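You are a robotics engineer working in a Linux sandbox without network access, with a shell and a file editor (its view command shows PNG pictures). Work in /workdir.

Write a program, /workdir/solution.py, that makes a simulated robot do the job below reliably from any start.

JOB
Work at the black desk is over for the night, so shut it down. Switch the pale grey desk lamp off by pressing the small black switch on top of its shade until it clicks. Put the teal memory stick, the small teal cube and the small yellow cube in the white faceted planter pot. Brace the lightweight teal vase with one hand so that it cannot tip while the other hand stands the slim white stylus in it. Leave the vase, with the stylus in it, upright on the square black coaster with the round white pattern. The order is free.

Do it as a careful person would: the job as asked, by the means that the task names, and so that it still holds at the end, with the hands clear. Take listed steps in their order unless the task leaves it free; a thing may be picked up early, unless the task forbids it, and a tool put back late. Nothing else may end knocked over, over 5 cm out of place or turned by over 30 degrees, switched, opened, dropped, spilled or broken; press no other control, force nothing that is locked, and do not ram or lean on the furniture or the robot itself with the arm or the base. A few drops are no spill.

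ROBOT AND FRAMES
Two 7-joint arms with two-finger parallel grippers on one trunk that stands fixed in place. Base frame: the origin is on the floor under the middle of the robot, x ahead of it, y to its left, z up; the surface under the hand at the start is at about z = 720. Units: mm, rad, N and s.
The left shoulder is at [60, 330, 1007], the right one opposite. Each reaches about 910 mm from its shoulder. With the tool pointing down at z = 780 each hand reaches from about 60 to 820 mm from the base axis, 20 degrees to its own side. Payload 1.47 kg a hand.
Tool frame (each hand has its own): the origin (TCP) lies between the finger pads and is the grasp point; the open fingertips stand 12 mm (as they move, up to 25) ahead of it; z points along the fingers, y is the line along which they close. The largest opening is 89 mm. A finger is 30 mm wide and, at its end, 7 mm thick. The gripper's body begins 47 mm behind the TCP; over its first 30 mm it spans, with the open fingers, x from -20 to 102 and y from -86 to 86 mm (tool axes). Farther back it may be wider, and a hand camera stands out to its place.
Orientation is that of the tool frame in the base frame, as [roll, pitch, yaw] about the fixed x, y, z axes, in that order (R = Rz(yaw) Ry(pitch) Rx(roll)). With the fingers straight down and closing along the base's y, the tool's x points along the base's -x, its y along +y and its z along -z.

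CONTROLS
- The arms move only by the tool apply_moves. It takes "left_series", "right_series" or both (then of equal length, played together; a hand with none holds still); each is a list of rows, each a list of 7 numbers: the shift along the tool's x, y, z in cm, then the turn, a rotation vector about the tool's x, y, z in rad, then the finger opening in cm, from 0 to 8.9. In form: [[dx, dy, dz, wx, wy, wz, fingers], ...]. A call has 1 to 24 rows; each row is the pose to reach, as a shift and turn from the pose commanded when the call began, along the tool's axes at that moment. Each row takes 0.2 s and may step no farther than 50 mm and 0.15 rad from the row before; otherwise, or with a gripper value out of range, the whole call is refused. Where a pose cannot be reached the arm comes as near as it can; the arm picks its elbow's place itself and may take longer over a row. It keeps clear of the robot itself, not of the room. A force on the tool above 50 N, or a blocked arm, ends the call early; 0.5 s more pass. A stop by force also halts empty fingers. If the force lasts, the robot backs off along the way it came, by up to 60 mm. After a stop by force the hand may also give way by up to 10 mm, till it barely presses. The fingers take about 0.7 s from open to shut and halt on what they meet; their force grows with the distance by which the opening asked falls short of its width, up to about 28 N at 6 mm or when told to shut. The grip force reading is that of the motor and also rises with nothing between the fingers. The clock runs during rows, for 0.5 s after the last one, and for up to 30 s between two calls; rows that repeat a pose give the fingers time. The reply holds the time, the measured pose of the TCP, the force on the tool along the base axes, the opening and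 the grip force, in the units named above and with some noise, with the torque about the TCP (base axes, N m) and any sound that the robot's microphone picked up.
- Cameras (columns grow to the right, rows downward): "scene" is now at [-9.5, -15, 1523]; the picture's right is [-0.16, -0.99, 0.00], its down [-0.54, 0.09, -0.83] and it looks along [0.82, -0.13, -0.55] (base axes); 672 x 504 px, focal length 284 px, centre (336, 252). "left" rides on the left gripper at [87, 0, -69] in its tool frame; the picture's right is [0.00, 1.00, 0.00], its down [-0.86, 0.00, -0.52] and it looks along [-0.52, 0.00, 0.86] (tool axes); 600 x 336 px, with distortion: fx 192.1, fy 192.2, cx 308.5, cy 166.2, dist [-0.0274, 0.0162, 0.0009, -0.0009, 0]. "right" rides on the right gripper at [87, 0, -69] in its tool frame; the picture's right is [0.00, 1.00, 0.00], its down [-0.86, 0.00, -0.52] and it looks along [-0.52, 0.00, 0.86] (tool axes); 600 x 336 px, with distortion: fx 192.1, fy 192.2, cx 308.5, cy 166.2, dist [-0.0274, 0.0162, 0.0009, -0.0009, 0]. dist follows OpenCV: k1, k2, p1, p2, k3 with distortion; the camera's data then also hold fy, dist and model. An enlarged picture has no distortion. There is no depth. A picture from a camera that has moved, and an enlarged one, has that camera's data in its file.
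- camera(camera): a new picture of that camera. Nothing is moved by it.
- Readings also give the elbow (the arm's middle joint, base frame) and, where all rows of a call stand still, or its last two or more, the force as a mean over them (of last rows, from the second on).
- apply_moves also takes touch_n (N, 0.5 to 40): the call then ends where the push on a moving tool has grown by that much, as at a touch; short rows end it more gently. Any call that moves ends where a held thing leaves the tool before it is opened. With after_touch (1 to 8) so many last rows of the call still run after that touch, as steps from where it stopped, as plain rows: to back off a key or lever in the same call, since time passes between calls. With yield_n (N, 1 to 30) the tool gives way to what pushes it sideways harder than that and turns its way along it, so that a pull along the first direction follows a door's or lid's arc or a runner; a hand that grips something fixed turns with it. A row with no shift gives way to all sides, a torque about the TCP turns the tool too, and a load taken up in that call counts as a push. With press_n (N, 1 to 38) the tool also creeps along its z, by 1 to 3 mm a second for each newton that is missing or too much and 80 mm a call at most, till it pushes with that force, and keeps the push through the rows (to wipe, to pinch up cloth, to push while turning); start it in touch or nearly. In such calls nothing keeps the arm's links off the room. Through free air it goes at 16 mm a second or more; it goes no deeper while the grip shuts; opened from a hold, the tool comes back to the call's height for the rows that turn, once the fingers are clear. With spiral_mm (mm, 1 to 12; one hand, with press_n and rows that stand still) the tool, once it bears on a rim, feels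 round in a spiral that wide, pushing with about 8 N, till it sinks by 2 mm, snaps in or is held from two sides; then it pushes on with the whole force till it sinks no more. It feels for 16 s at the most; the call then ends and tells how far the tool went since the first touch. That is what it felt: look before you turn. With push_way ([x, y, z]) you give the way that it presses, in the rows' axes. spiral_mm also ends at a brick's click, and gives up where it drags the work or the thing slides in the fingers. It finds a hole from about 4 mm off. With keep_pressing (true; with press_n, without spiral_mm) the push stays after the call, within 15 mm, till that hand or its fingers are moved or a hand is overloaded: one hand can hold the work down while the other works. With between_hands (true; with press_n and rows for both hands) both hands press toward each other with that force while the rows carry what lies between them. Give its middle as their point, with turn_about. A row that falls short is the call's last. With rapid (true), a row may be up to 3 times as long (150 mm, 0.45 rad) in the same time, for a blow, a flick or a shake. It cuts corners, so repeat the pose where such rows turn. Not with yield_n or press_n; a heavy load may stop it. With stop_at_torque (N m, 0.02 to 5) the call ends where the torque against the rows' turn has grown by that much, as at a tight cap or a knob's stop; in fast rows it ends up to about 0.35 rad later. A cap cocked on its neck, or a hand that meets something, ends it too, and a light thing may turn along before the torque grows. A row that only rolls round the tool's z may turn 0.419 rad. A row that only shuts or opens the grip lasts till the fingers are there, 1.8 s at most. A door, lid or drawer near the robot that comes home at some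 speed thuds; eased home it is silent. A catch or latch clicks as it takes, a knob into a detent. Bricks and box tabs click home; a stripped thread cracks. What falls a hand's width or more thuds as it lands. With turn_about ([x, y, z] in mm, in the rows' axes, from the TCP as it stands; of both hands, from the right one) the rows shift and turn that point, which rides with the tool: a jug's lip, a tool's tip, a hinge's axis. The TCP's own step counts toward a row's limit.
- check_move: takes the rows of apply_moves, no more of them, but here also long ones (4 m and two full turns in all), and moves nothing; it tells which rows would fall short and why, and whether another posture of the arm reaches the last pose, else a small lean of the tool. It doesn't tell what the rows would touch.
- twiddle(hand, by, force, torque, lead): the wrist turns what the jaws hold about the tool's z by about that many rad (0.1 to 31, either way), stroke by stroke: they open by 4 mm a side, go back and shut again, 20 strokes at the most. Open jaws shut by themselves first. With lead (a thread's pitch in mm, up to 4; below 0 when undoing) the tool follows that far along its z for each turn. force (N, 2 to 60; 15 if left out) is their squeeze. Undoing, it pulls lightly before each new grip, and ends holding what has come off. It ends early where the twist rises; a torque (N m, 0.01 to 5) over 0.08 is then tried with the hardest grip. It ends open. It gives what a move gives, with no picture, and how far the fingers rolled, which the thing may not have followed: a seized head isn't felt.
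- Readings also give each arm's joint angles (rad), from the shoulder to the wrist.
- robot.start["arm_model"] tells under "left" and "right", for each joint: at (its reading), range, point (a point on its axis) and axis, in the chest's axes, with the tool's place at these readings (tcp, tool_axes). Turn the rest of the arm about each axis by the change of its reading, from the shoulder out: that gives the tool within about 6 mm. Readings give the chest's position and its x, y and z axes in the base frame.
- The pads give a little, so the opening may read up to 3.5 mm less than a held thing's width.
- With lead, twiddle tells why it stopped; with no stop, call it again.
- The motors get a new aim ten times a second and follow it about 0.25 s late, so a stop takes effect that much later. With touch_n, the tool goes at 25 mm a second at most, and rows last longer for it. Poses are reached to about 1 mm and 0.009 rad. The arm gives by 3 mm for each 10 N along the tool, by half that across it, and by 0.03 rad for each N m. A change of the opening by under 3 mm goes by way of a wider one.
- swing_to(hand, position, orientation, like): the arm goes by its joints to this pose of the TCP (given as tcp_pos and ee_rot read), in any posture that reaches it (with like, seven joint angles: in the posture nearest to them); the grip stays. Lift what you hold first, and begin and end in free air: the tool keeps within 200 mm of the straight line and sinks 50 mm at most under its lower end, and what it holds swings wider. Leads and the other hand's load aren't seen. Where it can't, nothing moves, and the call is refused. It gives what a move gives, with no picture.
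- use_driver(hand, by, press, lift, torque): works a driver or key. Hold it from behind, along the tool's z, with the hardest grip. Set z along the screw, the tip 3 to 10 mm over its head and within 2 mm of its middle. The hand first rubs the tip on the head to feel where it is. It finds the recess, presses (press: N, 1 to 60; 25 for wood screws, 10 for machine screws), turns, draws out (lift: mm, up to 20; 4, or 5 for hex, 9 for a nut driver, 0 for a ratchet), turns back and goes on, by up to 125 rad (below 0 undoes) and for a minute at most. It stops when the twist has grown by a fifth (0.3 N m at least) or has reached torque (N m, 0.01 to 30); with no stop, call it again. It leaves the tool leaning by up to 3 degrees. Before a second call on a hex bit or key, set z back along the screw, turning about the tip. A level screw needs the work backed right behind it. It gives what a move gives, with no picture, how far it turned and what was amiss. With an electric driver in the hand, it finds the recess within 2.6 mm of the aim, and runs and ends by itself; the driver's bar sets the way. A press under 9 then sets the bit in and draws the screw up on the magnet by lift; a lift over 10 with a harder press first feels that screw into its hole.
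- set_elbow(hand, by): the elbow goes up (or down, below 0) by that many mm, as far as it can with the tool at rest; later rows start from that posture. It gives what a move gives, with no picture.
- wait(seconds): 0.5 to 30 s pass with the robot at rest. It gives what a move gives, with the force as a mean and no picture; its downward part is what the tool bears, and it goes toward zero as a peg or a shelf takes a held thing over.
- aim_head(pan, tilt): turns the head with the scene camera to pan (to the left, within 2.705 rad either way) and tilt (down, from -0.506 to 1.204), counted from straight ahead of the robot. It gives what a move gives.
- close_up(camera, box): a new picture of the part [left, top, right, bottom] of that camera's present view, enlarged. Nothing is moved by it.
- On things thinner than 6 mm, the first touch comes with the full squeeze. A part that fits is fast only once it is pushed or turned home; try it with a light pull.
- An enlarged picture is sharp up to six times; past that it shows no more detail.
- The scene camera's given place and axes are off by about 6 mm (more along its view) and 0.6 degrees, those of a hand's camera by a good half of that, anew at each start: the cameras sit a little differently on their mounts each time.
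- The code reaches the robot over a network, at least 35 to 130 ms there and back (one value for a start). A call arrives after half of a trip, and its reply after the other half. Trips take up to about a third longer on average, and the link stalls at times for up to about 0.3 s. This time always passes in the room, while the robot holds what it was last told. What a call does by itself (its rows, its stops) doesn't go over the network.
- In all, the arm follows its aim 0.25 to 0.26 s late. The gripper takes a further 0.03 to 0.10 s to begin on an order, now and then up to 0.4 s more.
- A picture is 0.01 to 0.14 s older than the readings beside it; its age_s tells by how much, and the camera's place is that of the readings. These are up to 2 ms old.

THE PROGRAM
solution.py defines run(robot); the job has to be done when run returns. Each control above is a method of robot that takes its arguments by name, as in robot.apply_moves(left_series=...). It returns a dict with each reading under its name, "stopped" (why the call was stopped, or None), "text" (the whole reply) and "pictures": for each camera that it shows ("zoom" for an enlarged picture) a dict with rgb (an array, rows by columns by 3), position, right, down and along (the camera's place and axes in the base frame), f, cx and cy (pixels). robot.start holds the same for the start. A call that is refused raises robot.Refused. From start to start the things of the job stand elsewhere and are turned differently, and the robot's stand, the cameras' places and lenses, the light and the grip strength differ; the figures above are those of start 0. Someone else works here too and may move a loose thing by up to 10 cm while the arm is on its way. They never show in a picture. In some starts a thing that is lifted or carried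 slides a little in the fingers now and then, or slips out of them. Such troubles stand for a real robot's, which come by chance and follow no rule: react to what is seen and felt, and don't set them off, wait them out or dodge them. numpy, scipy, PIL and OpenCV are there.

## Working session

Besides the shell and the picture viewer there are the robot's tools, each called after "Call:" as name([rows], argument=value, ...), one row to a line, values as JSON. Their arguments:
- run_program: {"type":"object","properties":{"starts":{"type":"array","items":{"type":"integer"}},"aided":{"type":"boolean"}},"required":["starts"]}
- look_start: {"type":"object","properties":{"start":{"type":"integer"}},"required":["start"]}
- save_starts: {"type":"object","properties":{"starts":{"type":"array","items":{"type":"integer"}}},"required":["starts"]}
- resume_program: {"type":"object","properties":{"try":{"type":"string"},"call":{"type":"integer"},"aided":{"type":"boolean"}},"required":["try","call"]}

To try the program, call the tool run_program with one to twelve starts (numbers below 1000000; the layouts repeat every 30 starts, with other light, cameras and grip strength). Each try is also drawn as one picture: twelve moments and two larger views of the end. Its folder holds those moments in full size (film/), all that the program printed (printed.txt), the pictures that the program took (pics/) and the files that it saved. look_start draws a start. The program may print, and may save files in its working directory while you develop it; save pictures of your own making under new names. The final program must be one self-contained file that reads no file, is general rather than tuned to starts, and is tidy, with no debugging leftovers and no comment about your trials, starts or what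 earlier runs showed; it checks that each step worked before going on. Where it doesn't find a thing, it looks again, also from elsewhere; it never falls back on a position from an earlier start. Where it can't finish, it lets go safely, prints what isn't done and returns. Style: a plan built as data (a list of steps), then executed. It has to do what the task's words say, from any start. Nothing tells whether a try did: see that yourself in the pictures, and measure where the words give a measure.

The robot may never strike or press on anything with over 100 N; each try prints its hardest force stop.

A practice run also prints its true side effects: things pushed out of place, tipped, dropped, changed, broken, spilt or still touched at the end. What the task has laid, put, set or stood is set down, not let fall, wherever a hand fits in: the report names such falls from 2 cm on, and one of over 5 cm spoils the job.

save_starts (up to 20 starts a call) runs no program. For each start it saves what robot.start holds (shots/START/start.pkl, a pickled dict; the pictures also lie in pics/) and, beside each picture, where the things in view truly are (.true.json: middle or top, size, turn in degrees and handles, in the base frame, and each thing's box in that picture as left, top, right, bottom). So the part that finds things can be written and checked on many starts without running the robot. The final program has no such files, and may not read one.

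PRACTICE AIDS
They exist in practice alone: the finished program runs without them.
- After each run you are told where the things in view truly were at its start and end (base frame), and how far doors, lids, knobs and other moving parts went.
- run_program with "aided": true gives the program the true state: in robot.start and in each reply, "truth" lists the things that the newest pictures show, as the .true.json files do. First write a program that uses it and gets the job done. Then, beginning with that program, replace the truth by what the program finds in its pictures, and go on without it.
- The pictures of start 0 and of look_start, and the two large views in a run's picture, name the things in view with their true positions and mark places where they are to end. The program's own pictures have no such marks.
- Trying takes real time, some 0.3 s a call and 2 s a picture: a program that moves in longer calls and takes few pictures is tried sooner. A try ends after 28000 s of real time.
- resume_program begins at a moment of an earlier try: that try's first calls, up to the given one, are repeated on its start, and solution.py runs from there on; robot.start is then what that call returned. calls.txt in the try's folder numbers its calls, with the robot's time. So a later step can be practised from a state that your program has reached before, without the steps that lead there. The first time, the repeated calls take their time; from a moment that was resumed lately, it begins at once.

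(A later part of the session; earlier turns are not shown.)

```bash
cd /workdir && ls && wc -l src/*.py dev/*.py && cat build.sh && cat src/10_geometry.py src/20_arm.py
```

```text
build.sh
dev
mont.py
pics
runs
shots
solution.py
src
start0
tab.py
  135 src/10_geometry.py
  172 src/20_arm.py
   66 src/30_room.py
   50 src/40_view.py
  179 src/50_body.py
   13 src/55_watcher.py
  379 src/60_skills.py
   16 src/70_plan.py
   48 dev/fake.py
   26 dev/k0.py
   34 dev/k1.py
    7 dev/links.py
   25 dev/offline.py
   31 dev/p1.py
   40 dev/p2.py
   17 dev/p3.py
   16 dev/p4.py
   42 dev/p_log.py
   58 dev/p_truth.py
   49 dev/util.py
 1403 total
#!/bin/bash
# usage: build.sh [dev files appended]
cd /workdir; cat src/*.py "$@" > solution.py; python3 -c "import ast;ast.parse(open('solution.py').read())" && wc -l solution.py
import itertools
import math
from collections import namedtuple
from math import radians

import cv2
import numpy as np
from scipy import ndimage, optimize
from scipy.spatial.transform import Rotation

UP = np.array([0.0, 0.0, 1.0])
DESK_Z = 720.0


class Setback(Exception):
    """One go at a step did not work; the step may be tried again."""


# ---------------------------------------------------------------- geometry

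def unit(v):
    v = np.asarray(v, float)
    return v / np.linalg.norm(v, axis=-1, keepdims=True)


def heading(angle):
    return np.array([math.cos(angle), math.sin(angle), 0.0])


def about(axis, angle):
    return Rotation.from_rotvec(np.asarray(axis, float) * angle).as_matrix()


def pose(rotation, position):
    result = np.eye(4)
    result[:3, :3], result[:3, 3] = rotation, position
    return result


def shifted(start, by):
    return pose(start[:3, :3], start[:3, 3] + by)


def carry(frame, points):
    return np.asarray(points, float) @ frame[:3, :3].T + frame[:3, 3]


def at_height(point, z):
    return np.array([point[0], point[1], z], float)


def apart(a, b):
    """Distance in plan."""
    return math.hypot(a[0] - b[0], a[1] - b[1])


def tool_axes(facing, lean=0.0):
    """Fingers down, tool x along the heading `facing`; then the fingers lean towards that heading.

    A positive lean lifts the hand camera, a negative one puts it underneath."""
    x = heading(facing) * math.cos(lean) + UP * math.sin(lean)
    z = heading(facing) * math.sin(lean) - UP * math.cos(lean)
    return np.column_stack([x, np.cross(z, x), z])


def grasp(point, facing, lean, ahead=0.0):
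    """The tool pose that has the point so far ahead of its TCP."""
    axes = tool_axes(facing, lean)
    return pose(axes, point - ahead * axes[:, 2])


def backed(tool, by):
    return shifted(tool, -by * tool[:3, 2])


def wrapped(angle, period=2 * math.pi):
    return (angle + period / 2) % period - period / 2


def blend(a, b, shares):
    """Poses on the straight way from a to b."""
    turn = Rotation.from_matrix(a[:3, :3].T @ b[:3, :3]).as_rotvec()
    return [pose(a[:3, :3] @ about(turn, s), a[:3, 3] + s * (b[:3, 3] - a[:3, 3])) for s in shares]


def span(a, b):
    """Distance and angle between two poses."""
    return np.linalg.norm(b[:3, 3] - a[:3, 3]), Rotation.from_matrix(a[:3, :3].T @ b[:3, :3]).magnitude()


def beads(radius, *corners):
    """Balls (x, y, z, r) strung along a polyline."""
    points = [corners[0]]
    for a, b in zip(corners, corners[1:]):
        points += list(np.linspace(a, b, math.ceil(math.dist(a, b) / (1.2 * radius)) + 1)[1:])
    return np.column_stack([points, np.full(len(points), float(radius))])


class Solid:
    """A box, or with round_=True a cylinder about its own z, given by its middle and half sizes."""

    def __init__(self, middle, half, rotation=np.eye(3), round_=False):
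        self.middle, self.half = np.array(middle, float), np.array(half, float)
        self.rotation, self.round = rotation, round_

    def moved(self, frame):
        return Solid(carry(frame, self.middle), self.half, frame[:3, :3] @ self.rotation, self.round)

    def distance(self, points):
        local = np.abs((points - self.middle.astype(points.dtype)) @ self.rotation.astype(points.dtype))
        x, y, z = local[..., 0], local[..., 1], local[..., 2]
        over = [np.hypot(x, y) - self.half[0]] if self.round else [x - self.half[0], y - self.half[1]]
        over.append(z - self.half[2])
        return np.sqrt(sum(np.maximum(o, 0) ** 2 for o in over)) + np.minimum(np.maximum.reduce(over), 0)


def block(x, y, z, yaw=0.0, pitch=0.0):
    """A box from its ranges, then turned about its middle (degrees)."""
    ranges = np.array([x, y, z], float)
    rotation = Rotation.from_euler("yz", [pitch, yaw], degrees=True).as_matrix()
    return Solid(ranges.mean(1), np.ptp(ranges, axis=1) / 2, rotation)


def rod(a, b, radius):
    a, b = np.array(a, float), np.array(b, float)
    rotation = Rotation.align_vectors([b - a], [UP])[0].as_matrix()
    return Solid((a + b) / 2, (radius, radius, math.dist(a, b) / 2), rotation, round_=True)


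def gap_to(solids, points):
    """Distance from each point to the nearest of the solids."""
    gaps = np.full(points.shape[:-1], 999.0, points.dtype)
    for solid in solids:
        gaps = np.minimum(gaps, solid.distance(points))
    return gaps


# ---------------------------------------------------------------- the robot's body

# Balls round each link of the upright right arm, from its shoulder; the left arm is the mirror image.
LINK_BALLS = [
    beads(56, (0, 0, -230), (0, 0, -110)),
    beads(58, (0, 0, -60), (0, 0, 0), (0, 40, 0)),
    beads(56, (0, 80, 0), (0, 75, 115), (0, 0, 130), (0, 0, 190)),
    beads(54, (20, 0, 240), (52, 15, 293), (52, -35, 293)),
    beads(53, (52, -78, 293), (-25, -72, 352), (-25, 0, 352), (-25, 0, 470)),
    beads(46, (-25, 0, 520), (-25, -55, 575), (-25, -55, 635)),
    beads(49, (-25, 5, 640), (-98, 0, 636), (-98, 0, 700)),
]
HAND_BALLS = np.vstack([
    beads(43, (0, 0, -135), (0, 0, -112)),
    beads(31, (0, -22, -85), (0, 22, -85)),
    beads(21, (0, -32, -63), (0, 32, -63)),
    beads(14, (42, 0, -122), (72, 0, -98)),
    beads(24, (92, -7, -78), (92, 7, -78)),
])
TRUNK = [block((-135, 175), (-450, 450), (600, 745)), rod((-75, 0, 740), (-75, 0, 1450), 50),
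         rod((-50, 0, 1430), (-50, 0, 1620), 100)]
WIDE_OPEN = 89.0


def tip_reach(opening):
    """How far the fingertips stand ahead of the TCP; they swing forward as they close."""
    return -29.5 + math.sqrt(54.8 ** 2 - max(opening / 2 - 8.5, 0) ** 2)


def finger_balls(opening):
    """Balls round both fingers and their links, in the tool frame."""
    half, tip = opening / 2, tip_reach(opening)
    one = [(x, half + 3.5, tip - back, 4) for x in (-11, 0, 11) for back in (4, 18)]
    one += [(0, half + 6, tip - 17, 8), (0, half + 3, tip - 34, 12), (0, half + 10, tip - 52, 13),
            (0, half + 26, tip - 64, 12), (0, half + 37, tip - 74, 12)]
    return np.vstack([one, np.array(one) * (1, -1, 1, 1)])


class Arm:
    """Kinematics of one arm, on whole batches of postures."""

    def __init__(self, hand, start):
        model = start["arm_model"][hand]
        chest = pose(np.array(start["chest axes"], float).T, start["chest position"])
        self.points = carry(chest, model["point"])
        self.axes = unit(np.array(model["axis"]) @ chest[:3, :3].T)
        self.cross = np.array([np.cross(np.eye(3), axis) for axis in self.axes])
        self.home = np.array(model["at"])
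        self.low, self.high = np.array(model["range"]).T
        self.tool = chest @ pose(Rotation.from_matrix(np.array(model["tool_axes"]).T).as_matrix(), model["tcp"])
        self.shoulder = self.points[0]
        mirror = np.array([1, 1 if hand == "right" else -1, 1])
        upright = self.frames(np.zeros((1, 7)))[0]
        self.link_points = [carry(np.linalg.inv(frame), balls[:, :3] * mirror + self.shoulder)
                            for frame, balls in zip(upright, LINK_BALLS)]
        self.link_radii = np.concatenate([balls[:, 3] for balls in LINK_BALLS])
        self.link_of = np.concatenate([np.full(len(balls), k) for k, balls in enumerate(LINK_BALLS)])

    def frames(self, q):
        """How the base and each link have moved from the home posture: (n, 8, 4, 4)."""
        angle = (q - self.home)[:, :, None, None]
        turn = np.eye(3) + np.sin(angle) * self.cross + (1 - np.cos(angle)) * (self.cross @ self.cross)
        joint = np.tile(np.eye(4), (len(q), 8, 1, 1))
        joint[:, 1:, :3, :3] = turn
        joint[:, 1:, :3, 3] = self.points - (turn @ self.points[:, :, None])[..., 0]
        for k in range(2, 8):
            joint[:, k] = joint[:, k - 1] @ joint[:, k]
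        return joint

    def tool_poses(self, q):
        return self.frames(q)[:, 7] @ self.tool

    def jacobian(self, frames):
        """The tool's shift (in units of 300 mm) and turn for each joint: (n, 7, 6)."""
        tcp = (frames[:, 7] @ self.tool)[:, None, :3, 3]
        axes = (frames[:, :7, :3, :3] @ self.axes[:, :, None])[..., 0]
        points = (frames[:, :7, :3, :3] @ self.points[:, :, None])[..., 0] + frames[:, :7, :3, 3]
        return np.concatenate([np.cross(axes, tcp - points) / 300, axes], axis=2)

    def solve(self, q, goals, rounds):
        """Least joint motion from q towards the goal poses, as the arm itself goes. Gives q and 'reached'."""
        for _ in range(rounds):
            frames = self.frames(q)
            tool = frames[:, 7] @ self.tool
            shift = (goals[..., :3, 3] - tool[:, :3, 3]) / 300
            turn = Rotation.from_matrix(goals[..., :3, :3] @ tool[:, :3, :3].transpose(0, 2, 1)).as_rotvec()
            error = np.hstack([shift, turn])
            jacobian = self.jacobian(frames)
            damped = jacobian.transpose(0, 2, 1) @ jacobian + 1e-3 * np.eye(6)
            step = (jacobian @ np.linalg.solve(damped, error[..., None]))[..., 0]
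            step /= np.maximum(np.abs(step).max(1, keepdims=True) / 0.5, 1)
            q = np.clip(q + step, self.low + 0.02, self.high - 0.02)
        return q, np.abs(error).max(1) < 0.004

    def swivels(self, q, side):
        """The postures, 0.1 rad apart, through which the elbow swings to one side with the tool at rest."""
        goal, way, direction = self.tool_poses(q[None]), [q], None
        for _ in range(16):
            null = np.linalg.svd(self.jacobian(self.frames(way[-1][None]))[0].T)[2][-1]
            direction = null * (side * np.sign(null[0] + 1e-9) if direction is None else np.sign(null @ direction))
            after, reached = self.solve(way[-1][None] + 0.1 * direction / np.abs(direction).max(), goal, 3)
            if not reached[0]:
                break
            way.append(after[0])
        return np.array(way)

    def balls(self, q, opening, load=None):
        """Middles (n, m, 3) and radii of the balls round links, hand, fingers and load, in this order."""
        frames = self.frames(q)
        on_tool = np.vstack([HAND_BALLS, finger_balls(opening)] + ([] if load is None else [load]))
        groups = self.link_points + [carry(self.tool, on_tool[:, :3])]
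        middles = [points @ frames[:, k, :3, :3].transpose(0, 2, 1) + frames[:, k, None, :3, 3]
                   for k, points in enumerate(groups)]
        return np.concatenate(middles, axis=1).astype(np.float32), np.concatenate([self.link_radii, on_tool[:, 3]])


def ball_gaps(a, a_radii, b, b_radii):
    """Smallest gap between two sets of balls, for each posture of the batch."""
    square = (a * a).sum(-1)[..., :, None] + (b * b).sum(-1)[..., None, :] - 2 * a @ np.swapaxes(b, -1, -2)
    gaps = np.sqrt(np.maximum(square, 0)) - (a_radii[:, None] + b_radii).astype(np.float32)
    return gaps.min(axis=(-1, -2))


def softened(gap):
    """The gap to something that gives way: better kept, but never a bar."""
    return 14 + np.maximum(gap, gap / 6)


class Space:
    """What one arm, with its fingers and load as given, has to keep clear of."""

    def __init__(self, arm, opening, load, desk, solids, soft, other_balls):
        self.arm, self.opening, self.load = arm, opening, load
        self.desk, self.solids, self.soft, self.other_balls = desk, solids, soft, other_balls

    def clearance(self, q, on_desk=False):
        """Smallest gap for each posture. With on_desk, fingers and load may come right down to the desk."""
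        middles, radii = self.arm.balls(q, self.opening, self.load)
        link = np.concatenate([self.arm.link_of, np.full(len(radii) - len(self.arm.link_of), 7)])
        fingers = len(self.arm.link_of) + len(HAND_BALLS)
        gaps = self.desk.distance(middles) - radii
        if on_desk:
            gaps[:, fingers:] = np.where(gaps[:, fingers:] > -4, 99, gaps[:, fingers:])
        moving = link > 1
        points, gaps = middles[:, moving], gaps[:, moving]
        least = np.minimum(gaps, gap_to(self.solids, points) - radii[moving]).min(1)
        least = np.minimum(least, softened((gap_to(self.soft, points) - radii[moving]).min(1)))
        for near, far in ((link <= 2, link >= 5), ((link == 3) | (link == 4), link == 7)):
            least = np.minimum(least, ball_gaps(middles[:, near], radii[near], middles[:, far], radii[far]))
        return np.minimum(least, ball_gaps(points, radii[moving], *self.other_balls))

    def rate(self, q, ways, on_desk=True):
        """Follows tool ways (n, steps, 4, 4) from postures q. Gives the least gap, the strain and the last q."""
        gap, strain = self.clearance(q, on_desk), self.strain(q)
        q = q.copy()
        for k in range(1, ways.shape[1]):
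            live = np.flatnonzero(gap > -10)
            if not len(live):
                break
            after, reached = self.arm.solve(q[live], ways[live, k], 4)
            smooth = reached & (np.abs(after - q[live]).max(1) < 0.7)
            gap[live] = np.where(smooth, np.minimum(gap[live], self.clearance(after, on_desk)), -99)
            strain[live] = np.maximum(strain[live], self.strain(after))
            q[live] = after
        return gap, strain, q

    def strain(self, q):
        """Grows near the joints' limits and as the elbow comes straight."""
        room = np.minimum(q - self.arm.low, self.arm.high - q)
        return (np.maximum(1 - room / 0.35, 0) ** 2).sum(1) + np.maximum(1 - q[:, 3] / 0.7, 0) ** 2
```

```bash
cd /workdir && cat src/30_room.py src/40_view.py src/50_body.py src/55_watcher.py
```

```text
# ---------------------------------------------------------------- the room

# The furniture, with some margin, in the desk's own frame: origin under its front right corner,
# x towards the wall, y to the left. Where that frame lies is measured from the pictures.
DESK_TOP = block((0, 800), (0, 1700), (600, DESK_Z))
FURNITURE = {
    "wall": block((790, 900), (-1500, 2000), (0, 2400)),
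    "bench": block((25, 800), (-1600, -92), (0, 1075)),
    "things on the bench": block((70, 800), (-1600, -120), (1000, 1112)),
    "printer": block((190, 800), (-1600, -260), (1000, 1650)),
    "print head": block((400, 620), (-300, -100), (1230, 1650)),
    "jug": block((30, 300), (-700, -400), (1000, 1300)),
    "duster": rod((430, -55, 600), (430, -55, 1060), 60),
    "laptop": block((242, 504), (364, 738), (932, 966), yaw=-12, pitch=-25),
    "laptop stand": block((320, 560), (388, 696), (700, 925), yaw=-12),
    "laptop lid": block((458, 500), (340, 716), (990, 1265), yaw=-12),
    "monitor": block((400, 700), (680, 1400), (700, 1450)),
    "keyboard": block((290, 520), (780, 1400), (700, 765)),
    "mouse": rod((182, 606, 700), (182, 606, 772), 65),
    "speaker": block((433, 623), (52, 224), (700, 982), yaw=-12),
    "modem": block((520, 760), (240, 340), (700, 1030), yaw=-12),
    "lamp shade": rod((545, 190, 1240), (497, 164, 1354), 100),
    "lamp cap": rod((497, 164, 1354), (466, 148, 1427), 45),
    "lamp arm": rod((520, 120, 1405), (780, 20, 1170), 35),
}
HANGING_LEAD = [rod((205, 337, 735), (280, 338, 815), 4), rod((280, 338, 815), (352, 344, 958), 4)]
UNEVEN = [rod((0, 323, 722), (205, 337, 722), 3), block((10, 80), (25, 70), (700, 728)),
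          block((75, 265), (435, 680), (700, 723), yaw=-11)]
WORK_AREA = np.array([(x, y, DESK_Z) for x in (-20, 250, 520) for y in (-10, 280, 570)])
SWITCH_PLACE, SWITCH_AXIS = np.array([470.0, 148.0, 1423.0]), unit([0.36, 0.21, -0.91])


# ---------------------------------------------------------------- the things of the job

CUBE_EDGE, STYLUS_HALF, STYLUS_RADIUS = 22.0, 83.0, 4.5
PLANTER_HEIGHT, VASE_HEIGHT, COASTER_HEIGHT = 65.0, 120.0, 4.0
VASE_PROFILE = [(0, 30), (10, 36.5), (20, 41), (30, 44), (42, 45.5), (55, 44), (70, 40), (85, 34), (100, 27), (120, 19)]

# Each thing's own frame stands on the desk under its middle. `sides` is how often it repeats in one turn.
Kind = namedtuple("Kind", "sides solids")
KINDS = {
    "teal cube": Kind(4, [block((-11, 11), (-11, 11), (0, CUBE_EDGE))]),
    "yellow cube": Kind(4, [block((-11, 11), (-11, 11), (0, CUBE_EDGE))]),
    "memory stick": Kind(2, [block((-26.5, 26.5), (-9, 9), (0, 8))]),
    "stylus": Kind(2, [block((-STYLUS_HALF, STYLUS_HALF), (-STYLUS_RADIUS, STYLUS_RADIUS), (0, 2 * STYLUS_RADIUS))]),
    "planter": Kind(360, [rod((0, 0, 0), (0, 0, PLANTER_HEIGHT), 44)]),
    "vase": Kind(360, [rod((0, 0, 0), (0, 0, z), r) for z, r in ((70, 45), (95, 37), (VASE_HEIGHT, 27))]),
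    "coaster": Kind(360, [block((-50, 50), (-50, 50), (0, COASTER_HEIGHT))]),
}
STYLUS_IN_VASE = rod((0, 0, VASE_HEIGHT), (0, 0, 172), 22)


class Thing:
    def __init__(self, name, foot, yaw=0.0):
        self.name, self.foot, self.yaw = name, np.array(foot, float), yaw
        self.frame = pose(about(UP, yaw), foot)

    def solids(self):
        return [solid.moved(self.frame) for solid in KINDS[self.name].solids]

    def change_since(self, before):
        """The least motion that brings the thing from where it was to where it is."""
        turn = wrapped(self.yaw - before.yaw, 2 * math.pi / KINDS[self.name].sides)
        return pose(about(UP, turn), self.foot) @ pose(np.eye(3), -before.foot)


# ---------------------------------------------------------------- pictures

class View:
    """A picture with its camera's data; `offset` corrects the camera's place."""

    def __init__(self, picture, offset=0.0):
        self.rgb = np.asarray(picture["rgb"], np.float32)
        self.position = np.array(picture["position"], float) + offset
        self.axes = np.array([picture["right"], picture["down"], picture["along"]], float)
        self.focal = np.array([picture["f"], picture.get("fy", picture["f"])])
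        self.centre = np.array([picture["cx"], picture["cy"]])
        self.distortion = np.array(picture.get("dist", np.zeros(5)), float)
        self.size = np.array(self.rgb.shape[1::-1])

    def pixels(self, points):
        """Where points show in the picture; those far outside the lens's field are held at its edge."""
        local = (np.asarray(points, float) - self.position) @ self.axes.T
        x, y = np.moveaxis(np.clip(local[..., :2] / np.maximum(local[..., 2:], 1), -2.5, 2.5), -1, 0)
        k1, k2, p1, p2, _ = self.distortion
        square = x * x + y * y
        radial = 1 + k1 * square + k2 * square ** 2
        bent = [x * radial + 2 * p1 * x * y + p2 * (square + 2 * x * x),
                y * radial + 2 * p2 * x * y + p1 * (square + 2 * y * y)]
        return np.stack(bent, axis=-1) * self.focal + self.centre

    def ray(self, pixel):
        bent = (np.asarray(pixel, float) - self.centre) / self.focal
        return unit(np.append(cv2.undistortPoints(bent.reshape(1, 1, 2), np.eye(3), self.distortion), 1) @ self.axes)

    def at_level(self, pixel, z):
        ray = self.ray(pixel)
        return self.position + ray * (z - self.position[2]) / ray[2]

    def box(self, points):
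        """The part of the picture that holds the points, as close_up takes it."""
        pixels = self.pixels(points)
        corners = np.clip([np.floor(pixels.min(0)), np.ceil(pixels.max(0))], 0, self.size)
        return [int(value) for value in corners.ravel()]


def meeting_point(sightings):
    """Where two of the sight lines (origin, direction) meet at a fair angle, or None."""
    for (a, u), (b, v) in itertools.combinations(sightings[::-1], 2):
        if u @ v < math.cos(radians(18)):
            s, t = np.linalg.lstsq(np.column_stack([u, -v]), b - a, rcond=None)[0]
            if math.dist(a + s * u, b + t * v) < 4:
                return (a + s * u + b + t * v) / 2
    return None


# ---------------------------------------------------------------- moving

POSTURE_COST = np.array([0.3, 0.5, 0.3, 0.3, 0.2, 0.2, 0.12])
LEAST_GAP = 2.0
OTHER = {"left": "right", "right": "left"}
Option = namedtuple("Option", "cost index first last")


def tightness(gap, strain):
    return 8 * (1 - np.minimum(gap, 30) / 30) ** 2 + 3 * strain


class Body:
    """The robot with its newest readings, and motions that keep clear of what is known of the room."""

    def __init__(self, robot):
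        self.robot, self.readings = robot, dict(robot.start)
        self.arms = {hand: Arm(hand, robot.start) for hand in ("left", "right")}
        self.openings = {hand: WIDE_OPEN for hand in self.arms}
        self.loads = {hand: None for hand in self.arms}
        self.desk_frame = np.eye(4)
        self.things, self.stowed = {}, set()
        self.random = np.random.default_rng(0)

    def call(self, name, **arguments):
        try:
            reply = getattr(self.robot, name)(**arguments)
        except self.robot.Refused as refusal:
            raise Setback(f"{name} was refused: {refusal}") from refusal
        self.readings.update(reply)
        return reply

    def tool(self, hand):
        rotation = Rotation.from_euler("xyz", self.readings[hand + "_ee_rot"]).as_matrix()
        return pose(rotation, self.readings[hand + "_tcp_pos"])

    def joints(self, hand):
        return np.array(self.readings[hand + "_joint angles"])

    def width(self, hand):
        return self.readings[hand + "_opening"]

    def in_room(self, solids):
        return [solid.moved(self.desk_frame) for solid in solids]

    def obstacles(self, without=()):
        solids = TRUNK + self.in_room(solid for name, solid in FURNITURE.items() if name not in without)
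        solids += [solid for name, thing in self.things.items() if name not in without for solid in thing.solids()]
        if "stylus" in self.stowed and "vase" not in without:
            solids.append(STYLUS_IN_VASE.moved(self.things["vase"].frame))
        return solids

    def space(self, hand, opening=None, without=(), other_at=None):
        """The hand's surroundings, less the named things; the other arm stands as now, or at all of other_at."""
        other = OTHER[hand]
        postures = np.array([self.joints(other)] if other_at is None else other_at)
        middles, radii = self.arms[other].balls(postures, self.width(other), self.loads[other])
        return Space(self.arms[hand], opening or max(self.width(hand), self.openings[hand]), self.loads[hand],
                     DESK_TOP.moved(self.desk_frame), self.obstacles(without), self.in_room(HANGING_LEAD),
                     (middles.reshape(-1, 3), np.tile(radii, len(postures))))

    def rank(self, hand, space, ways, costs=0.0, travel=1.0):
        """Rates tool ways (n, steps, 4, 4), each from several postures; gives the options that work, best first."""
        arm, now, tries = self.arms[hand], self.joints(hand), int(np.clip(700 // len(ways), 6, 60))
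        index = np.repeat(np.arange(len(ways)), tries)
        seeds = self.random.uniform(arm.low, arm.high, (len(index), 7)) * (0.7, 0.5, 0.5, 1, 0.8, 0.8, 1)
        seeds[::tries] = now
        for k in (1, 2):
            seeds[k::tries, :6] = now[:6]
        first, reached = arm.solve(seeds, ways[index, 0], 25)
        index, first = index[reached], first[reached]
        if not len(index):
            return []
        gap, strain, last = space.rate(first, ways[index])
        cost = (np.zeros(len(ways)) + costs)[index] + tightness(gap, strain) + travel * np.abs(first - now) @ POSTURE_COST
        return [Option(cost[k], index[k], first[k], last[k]) for k in np.argsort(cost) if gap[k] >= LEAST_GAP]

    def reach(self, hand, ways, costs=None, work=None, pace=40.0):
        """Chooses one of the tool ways, goes to its first pose, and gives its index.

        The ways are judged in the space `work`, the journey there among all that is known."""
        ways = np.array(ways)
        costs = np.zeros(len(ways)) if costs is None else np.asarray(costs, float)
        free = self.space(hand)
        work = work or free
        ranked = self.rank(hand, work, ways, costs)
        if not ranked:
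            raise Setback(f"the {hand} arm has no room for it")
        for swivels_left in (2, 1, 0):
            now = self.joints(hand)
            best = self.journey(hand, free, work, ways, costs, ranked, [now], 60)
            if best is None or best[0] > ranked[0].cost + 2.5:
                starts = [now] + (self.swivel_starts(hand, free) if swivels_left else [])
                wider = self.journey(hand, free, work, ways, costs, ranked, starts, 500)
                best = min([b for b in (best, wider) if b], key=lambda b: b[0], default=None)
            if best is None:
                raise Setback(f"the {hand} arm finds no free way")
            _, index, start, poses = best
            if np.array_equal(start, now):
                break
            self.call("swing_to", hand=hand, position=list(self.readings[hand + "_tcp_pos"]),
                      orientation=list(self.readings[hand + "_ee_rot"]), like=start.tolist())
        self.move(hand, *poses, pace=pace)
        return index

    def swivel_starts(self, hand, free):
        """Postures that the elbow can swing to from here, well clear of everything."""
        starts = []
        for side in (-1, 1):
            way = self.arms[hand].swivels(self.joints(hand), side)
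            gaps = np.minimum.accumulate(free.clearance(way))
            starts += list(way[:max(0, np.count_nonzero(gaps >= min(gaps[0] - 1, 25)) - 2)][4::4])
        return starts

    def journey(self, hand, free, work, ways, costs, ranked, starts, count):
        """The best of `count` journeys to the ranked ways: (cost, index of the way, first posture, poses)."""
        arm, now, shares = self.arms[hand], self.joints(hand), np.linspace(0, 1, 21)[:, None]
        picks = [ranked[k // 3 % min(len(ranked), 60)] for k in range(count)]
        index = np.array([pick.index for pick in picks])
        begin = np.array([starts[k] for k in self.random.integers(len(starts), size=count)])
        lines = begin[:, None] + shares * (np.array([pick.first for pick in picks]) - begin)[:, None]
        poses = arm.tool_poses(lines.reshape(-1, 7)).reshape(count, -1, 4, 4)
        poses[:, -1] = ways[index, 0]
        places = poses[:, :, :3, 3]
        straight = places[:, :1] + shares * (places[:, -1:] - places[:, :1])
        bows = np.zeros((count, 1, 3))
        bows[1::3] = UP * self.random.uniform(20, 120, (len(bows[1::3]), 1, 1))
        bows[30:] += self.random.normal(0, 70, bows[30:].shape) * self.random.random((count - 30, 1, 1))
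        places[0::3], places[1::3] = straight[0::3], straight[1::3]
        places += bows * (4 * shares * (1 - shares)) ** 0.7
        gap, strain, arrival = free.rate(begin, poses, on_desk=False)
        room = free.clearance(arrival)
        ends = np.minimum(free.clearance(now[None])[0], room)
        work_gap, work_strain, _ = work.rate(arrival, ways[index])
        work_gap = np.minimum(work_gap, room)
        cost = (costs[index] + tightness(work_gap, work_strain) + np.abs(arrival - begin) @ POSTURE_COST
                + 3 * np.maximum(1 - gap / np.clip(ends, 5, 40), 0) ** 2 + 0.5 * strain
                + np.linalg.norm(np.diff(places, axis=1), axis=2).sum(1) / 1500
                + np.where((begin != now).any(1), 1.0, 0.0))
        if self.loads[hand] is not None:
            over_desk = free.desk.distance(places * (1, 1, 0) + UP * (DESK_Z - 60))
            cost += np.maximum(over_desk + 40, 0).mean(1) / 25 + (places[..., 2].max(1) - DESK_Z) / 200
        cost[(gap < np.minimum(ends - 2, 12)) | (gap <= -10) | (work_gap < LEAST_GAP)] = np.inf
        k = cost.argmin()
        return (cost[k], index[k], begin[k], poses[k, 1:]) if np.isfinite(cost[k]) else None

    def play(self, hand, poses, **options):
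        """One row for each pose, in as few calls as may be; ends at the first stop."""
        for k in range(0, len(poses), 24):
            back = np.linalg.inv(self.tool(hand))
            rows = [[*(step[:3, 3] / 10).tolist(), *Rotation.from_matrix(step[:3, :3]).as_rotvec().tolist(),
                     self.openings[hand] / 10] for step in back @ np.array(poses[k:k + 24])]
            reply = self.call("apply_moves", **{hand + "_series": rows}, **options)
            if reply["stopped"]:
                break
        return reply

    def glide(self, hand, *goals, pace=40.0, **options):
        """Moves evenly through the goals, at most `pace` mm a row, and gives the reply."""
        keys = [self.tool(hand), *goals]
        lengths = [max(distance / pace, angle / 0.13, 1e-6) for distance, angle in map(span, keys, keys[1:])]
        marks = np.concatenate([[0], np.cumsum(lengths)])
        rows = np.interp(np.linspace(0, marks[-1], math.ceil(marks[-1]) + 1)[1:], marks, np.arange(len(keys)))
        legs = np.minimum(rows.astype(int), len(goals) - 1)
        return self.play(hand, [blend(keys[k], keys[k + 1], [r - k])[0] for k, r in zip(legs, rows)], **options)

    def move(self, hand, *goals, pace=40.0):
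        """A glide that has to arrive."""
        reply = self.glide(hand, *goals, pace=pace)
        distance, angle = span(self.tool(hand), goals[-1])
        if reply["stopped"] or distance > 8 or angle > 0.06:
            raise Setback(f"the {hand} hand did not arrive: {reply['stopped']}")

    def grip(self, hand, opening):
        self.openings[hand] = float(np.clip(opening, 0, WIDE_OPEN))
        self.play(hand, [self.tool(hand)])
        return self.width(hand)


# ---------------------------------------------------------------- looking

Hold = namedtuple("Hold", "name frame least")


class Watcher(Body):
    def __init__(self, robot):
        super().__init__(robot)
        self.held = {hand: None for hand in self.arms}
        self.head = View(robot.start["pictures"]["scene"])
        self.lamp_off = False
```

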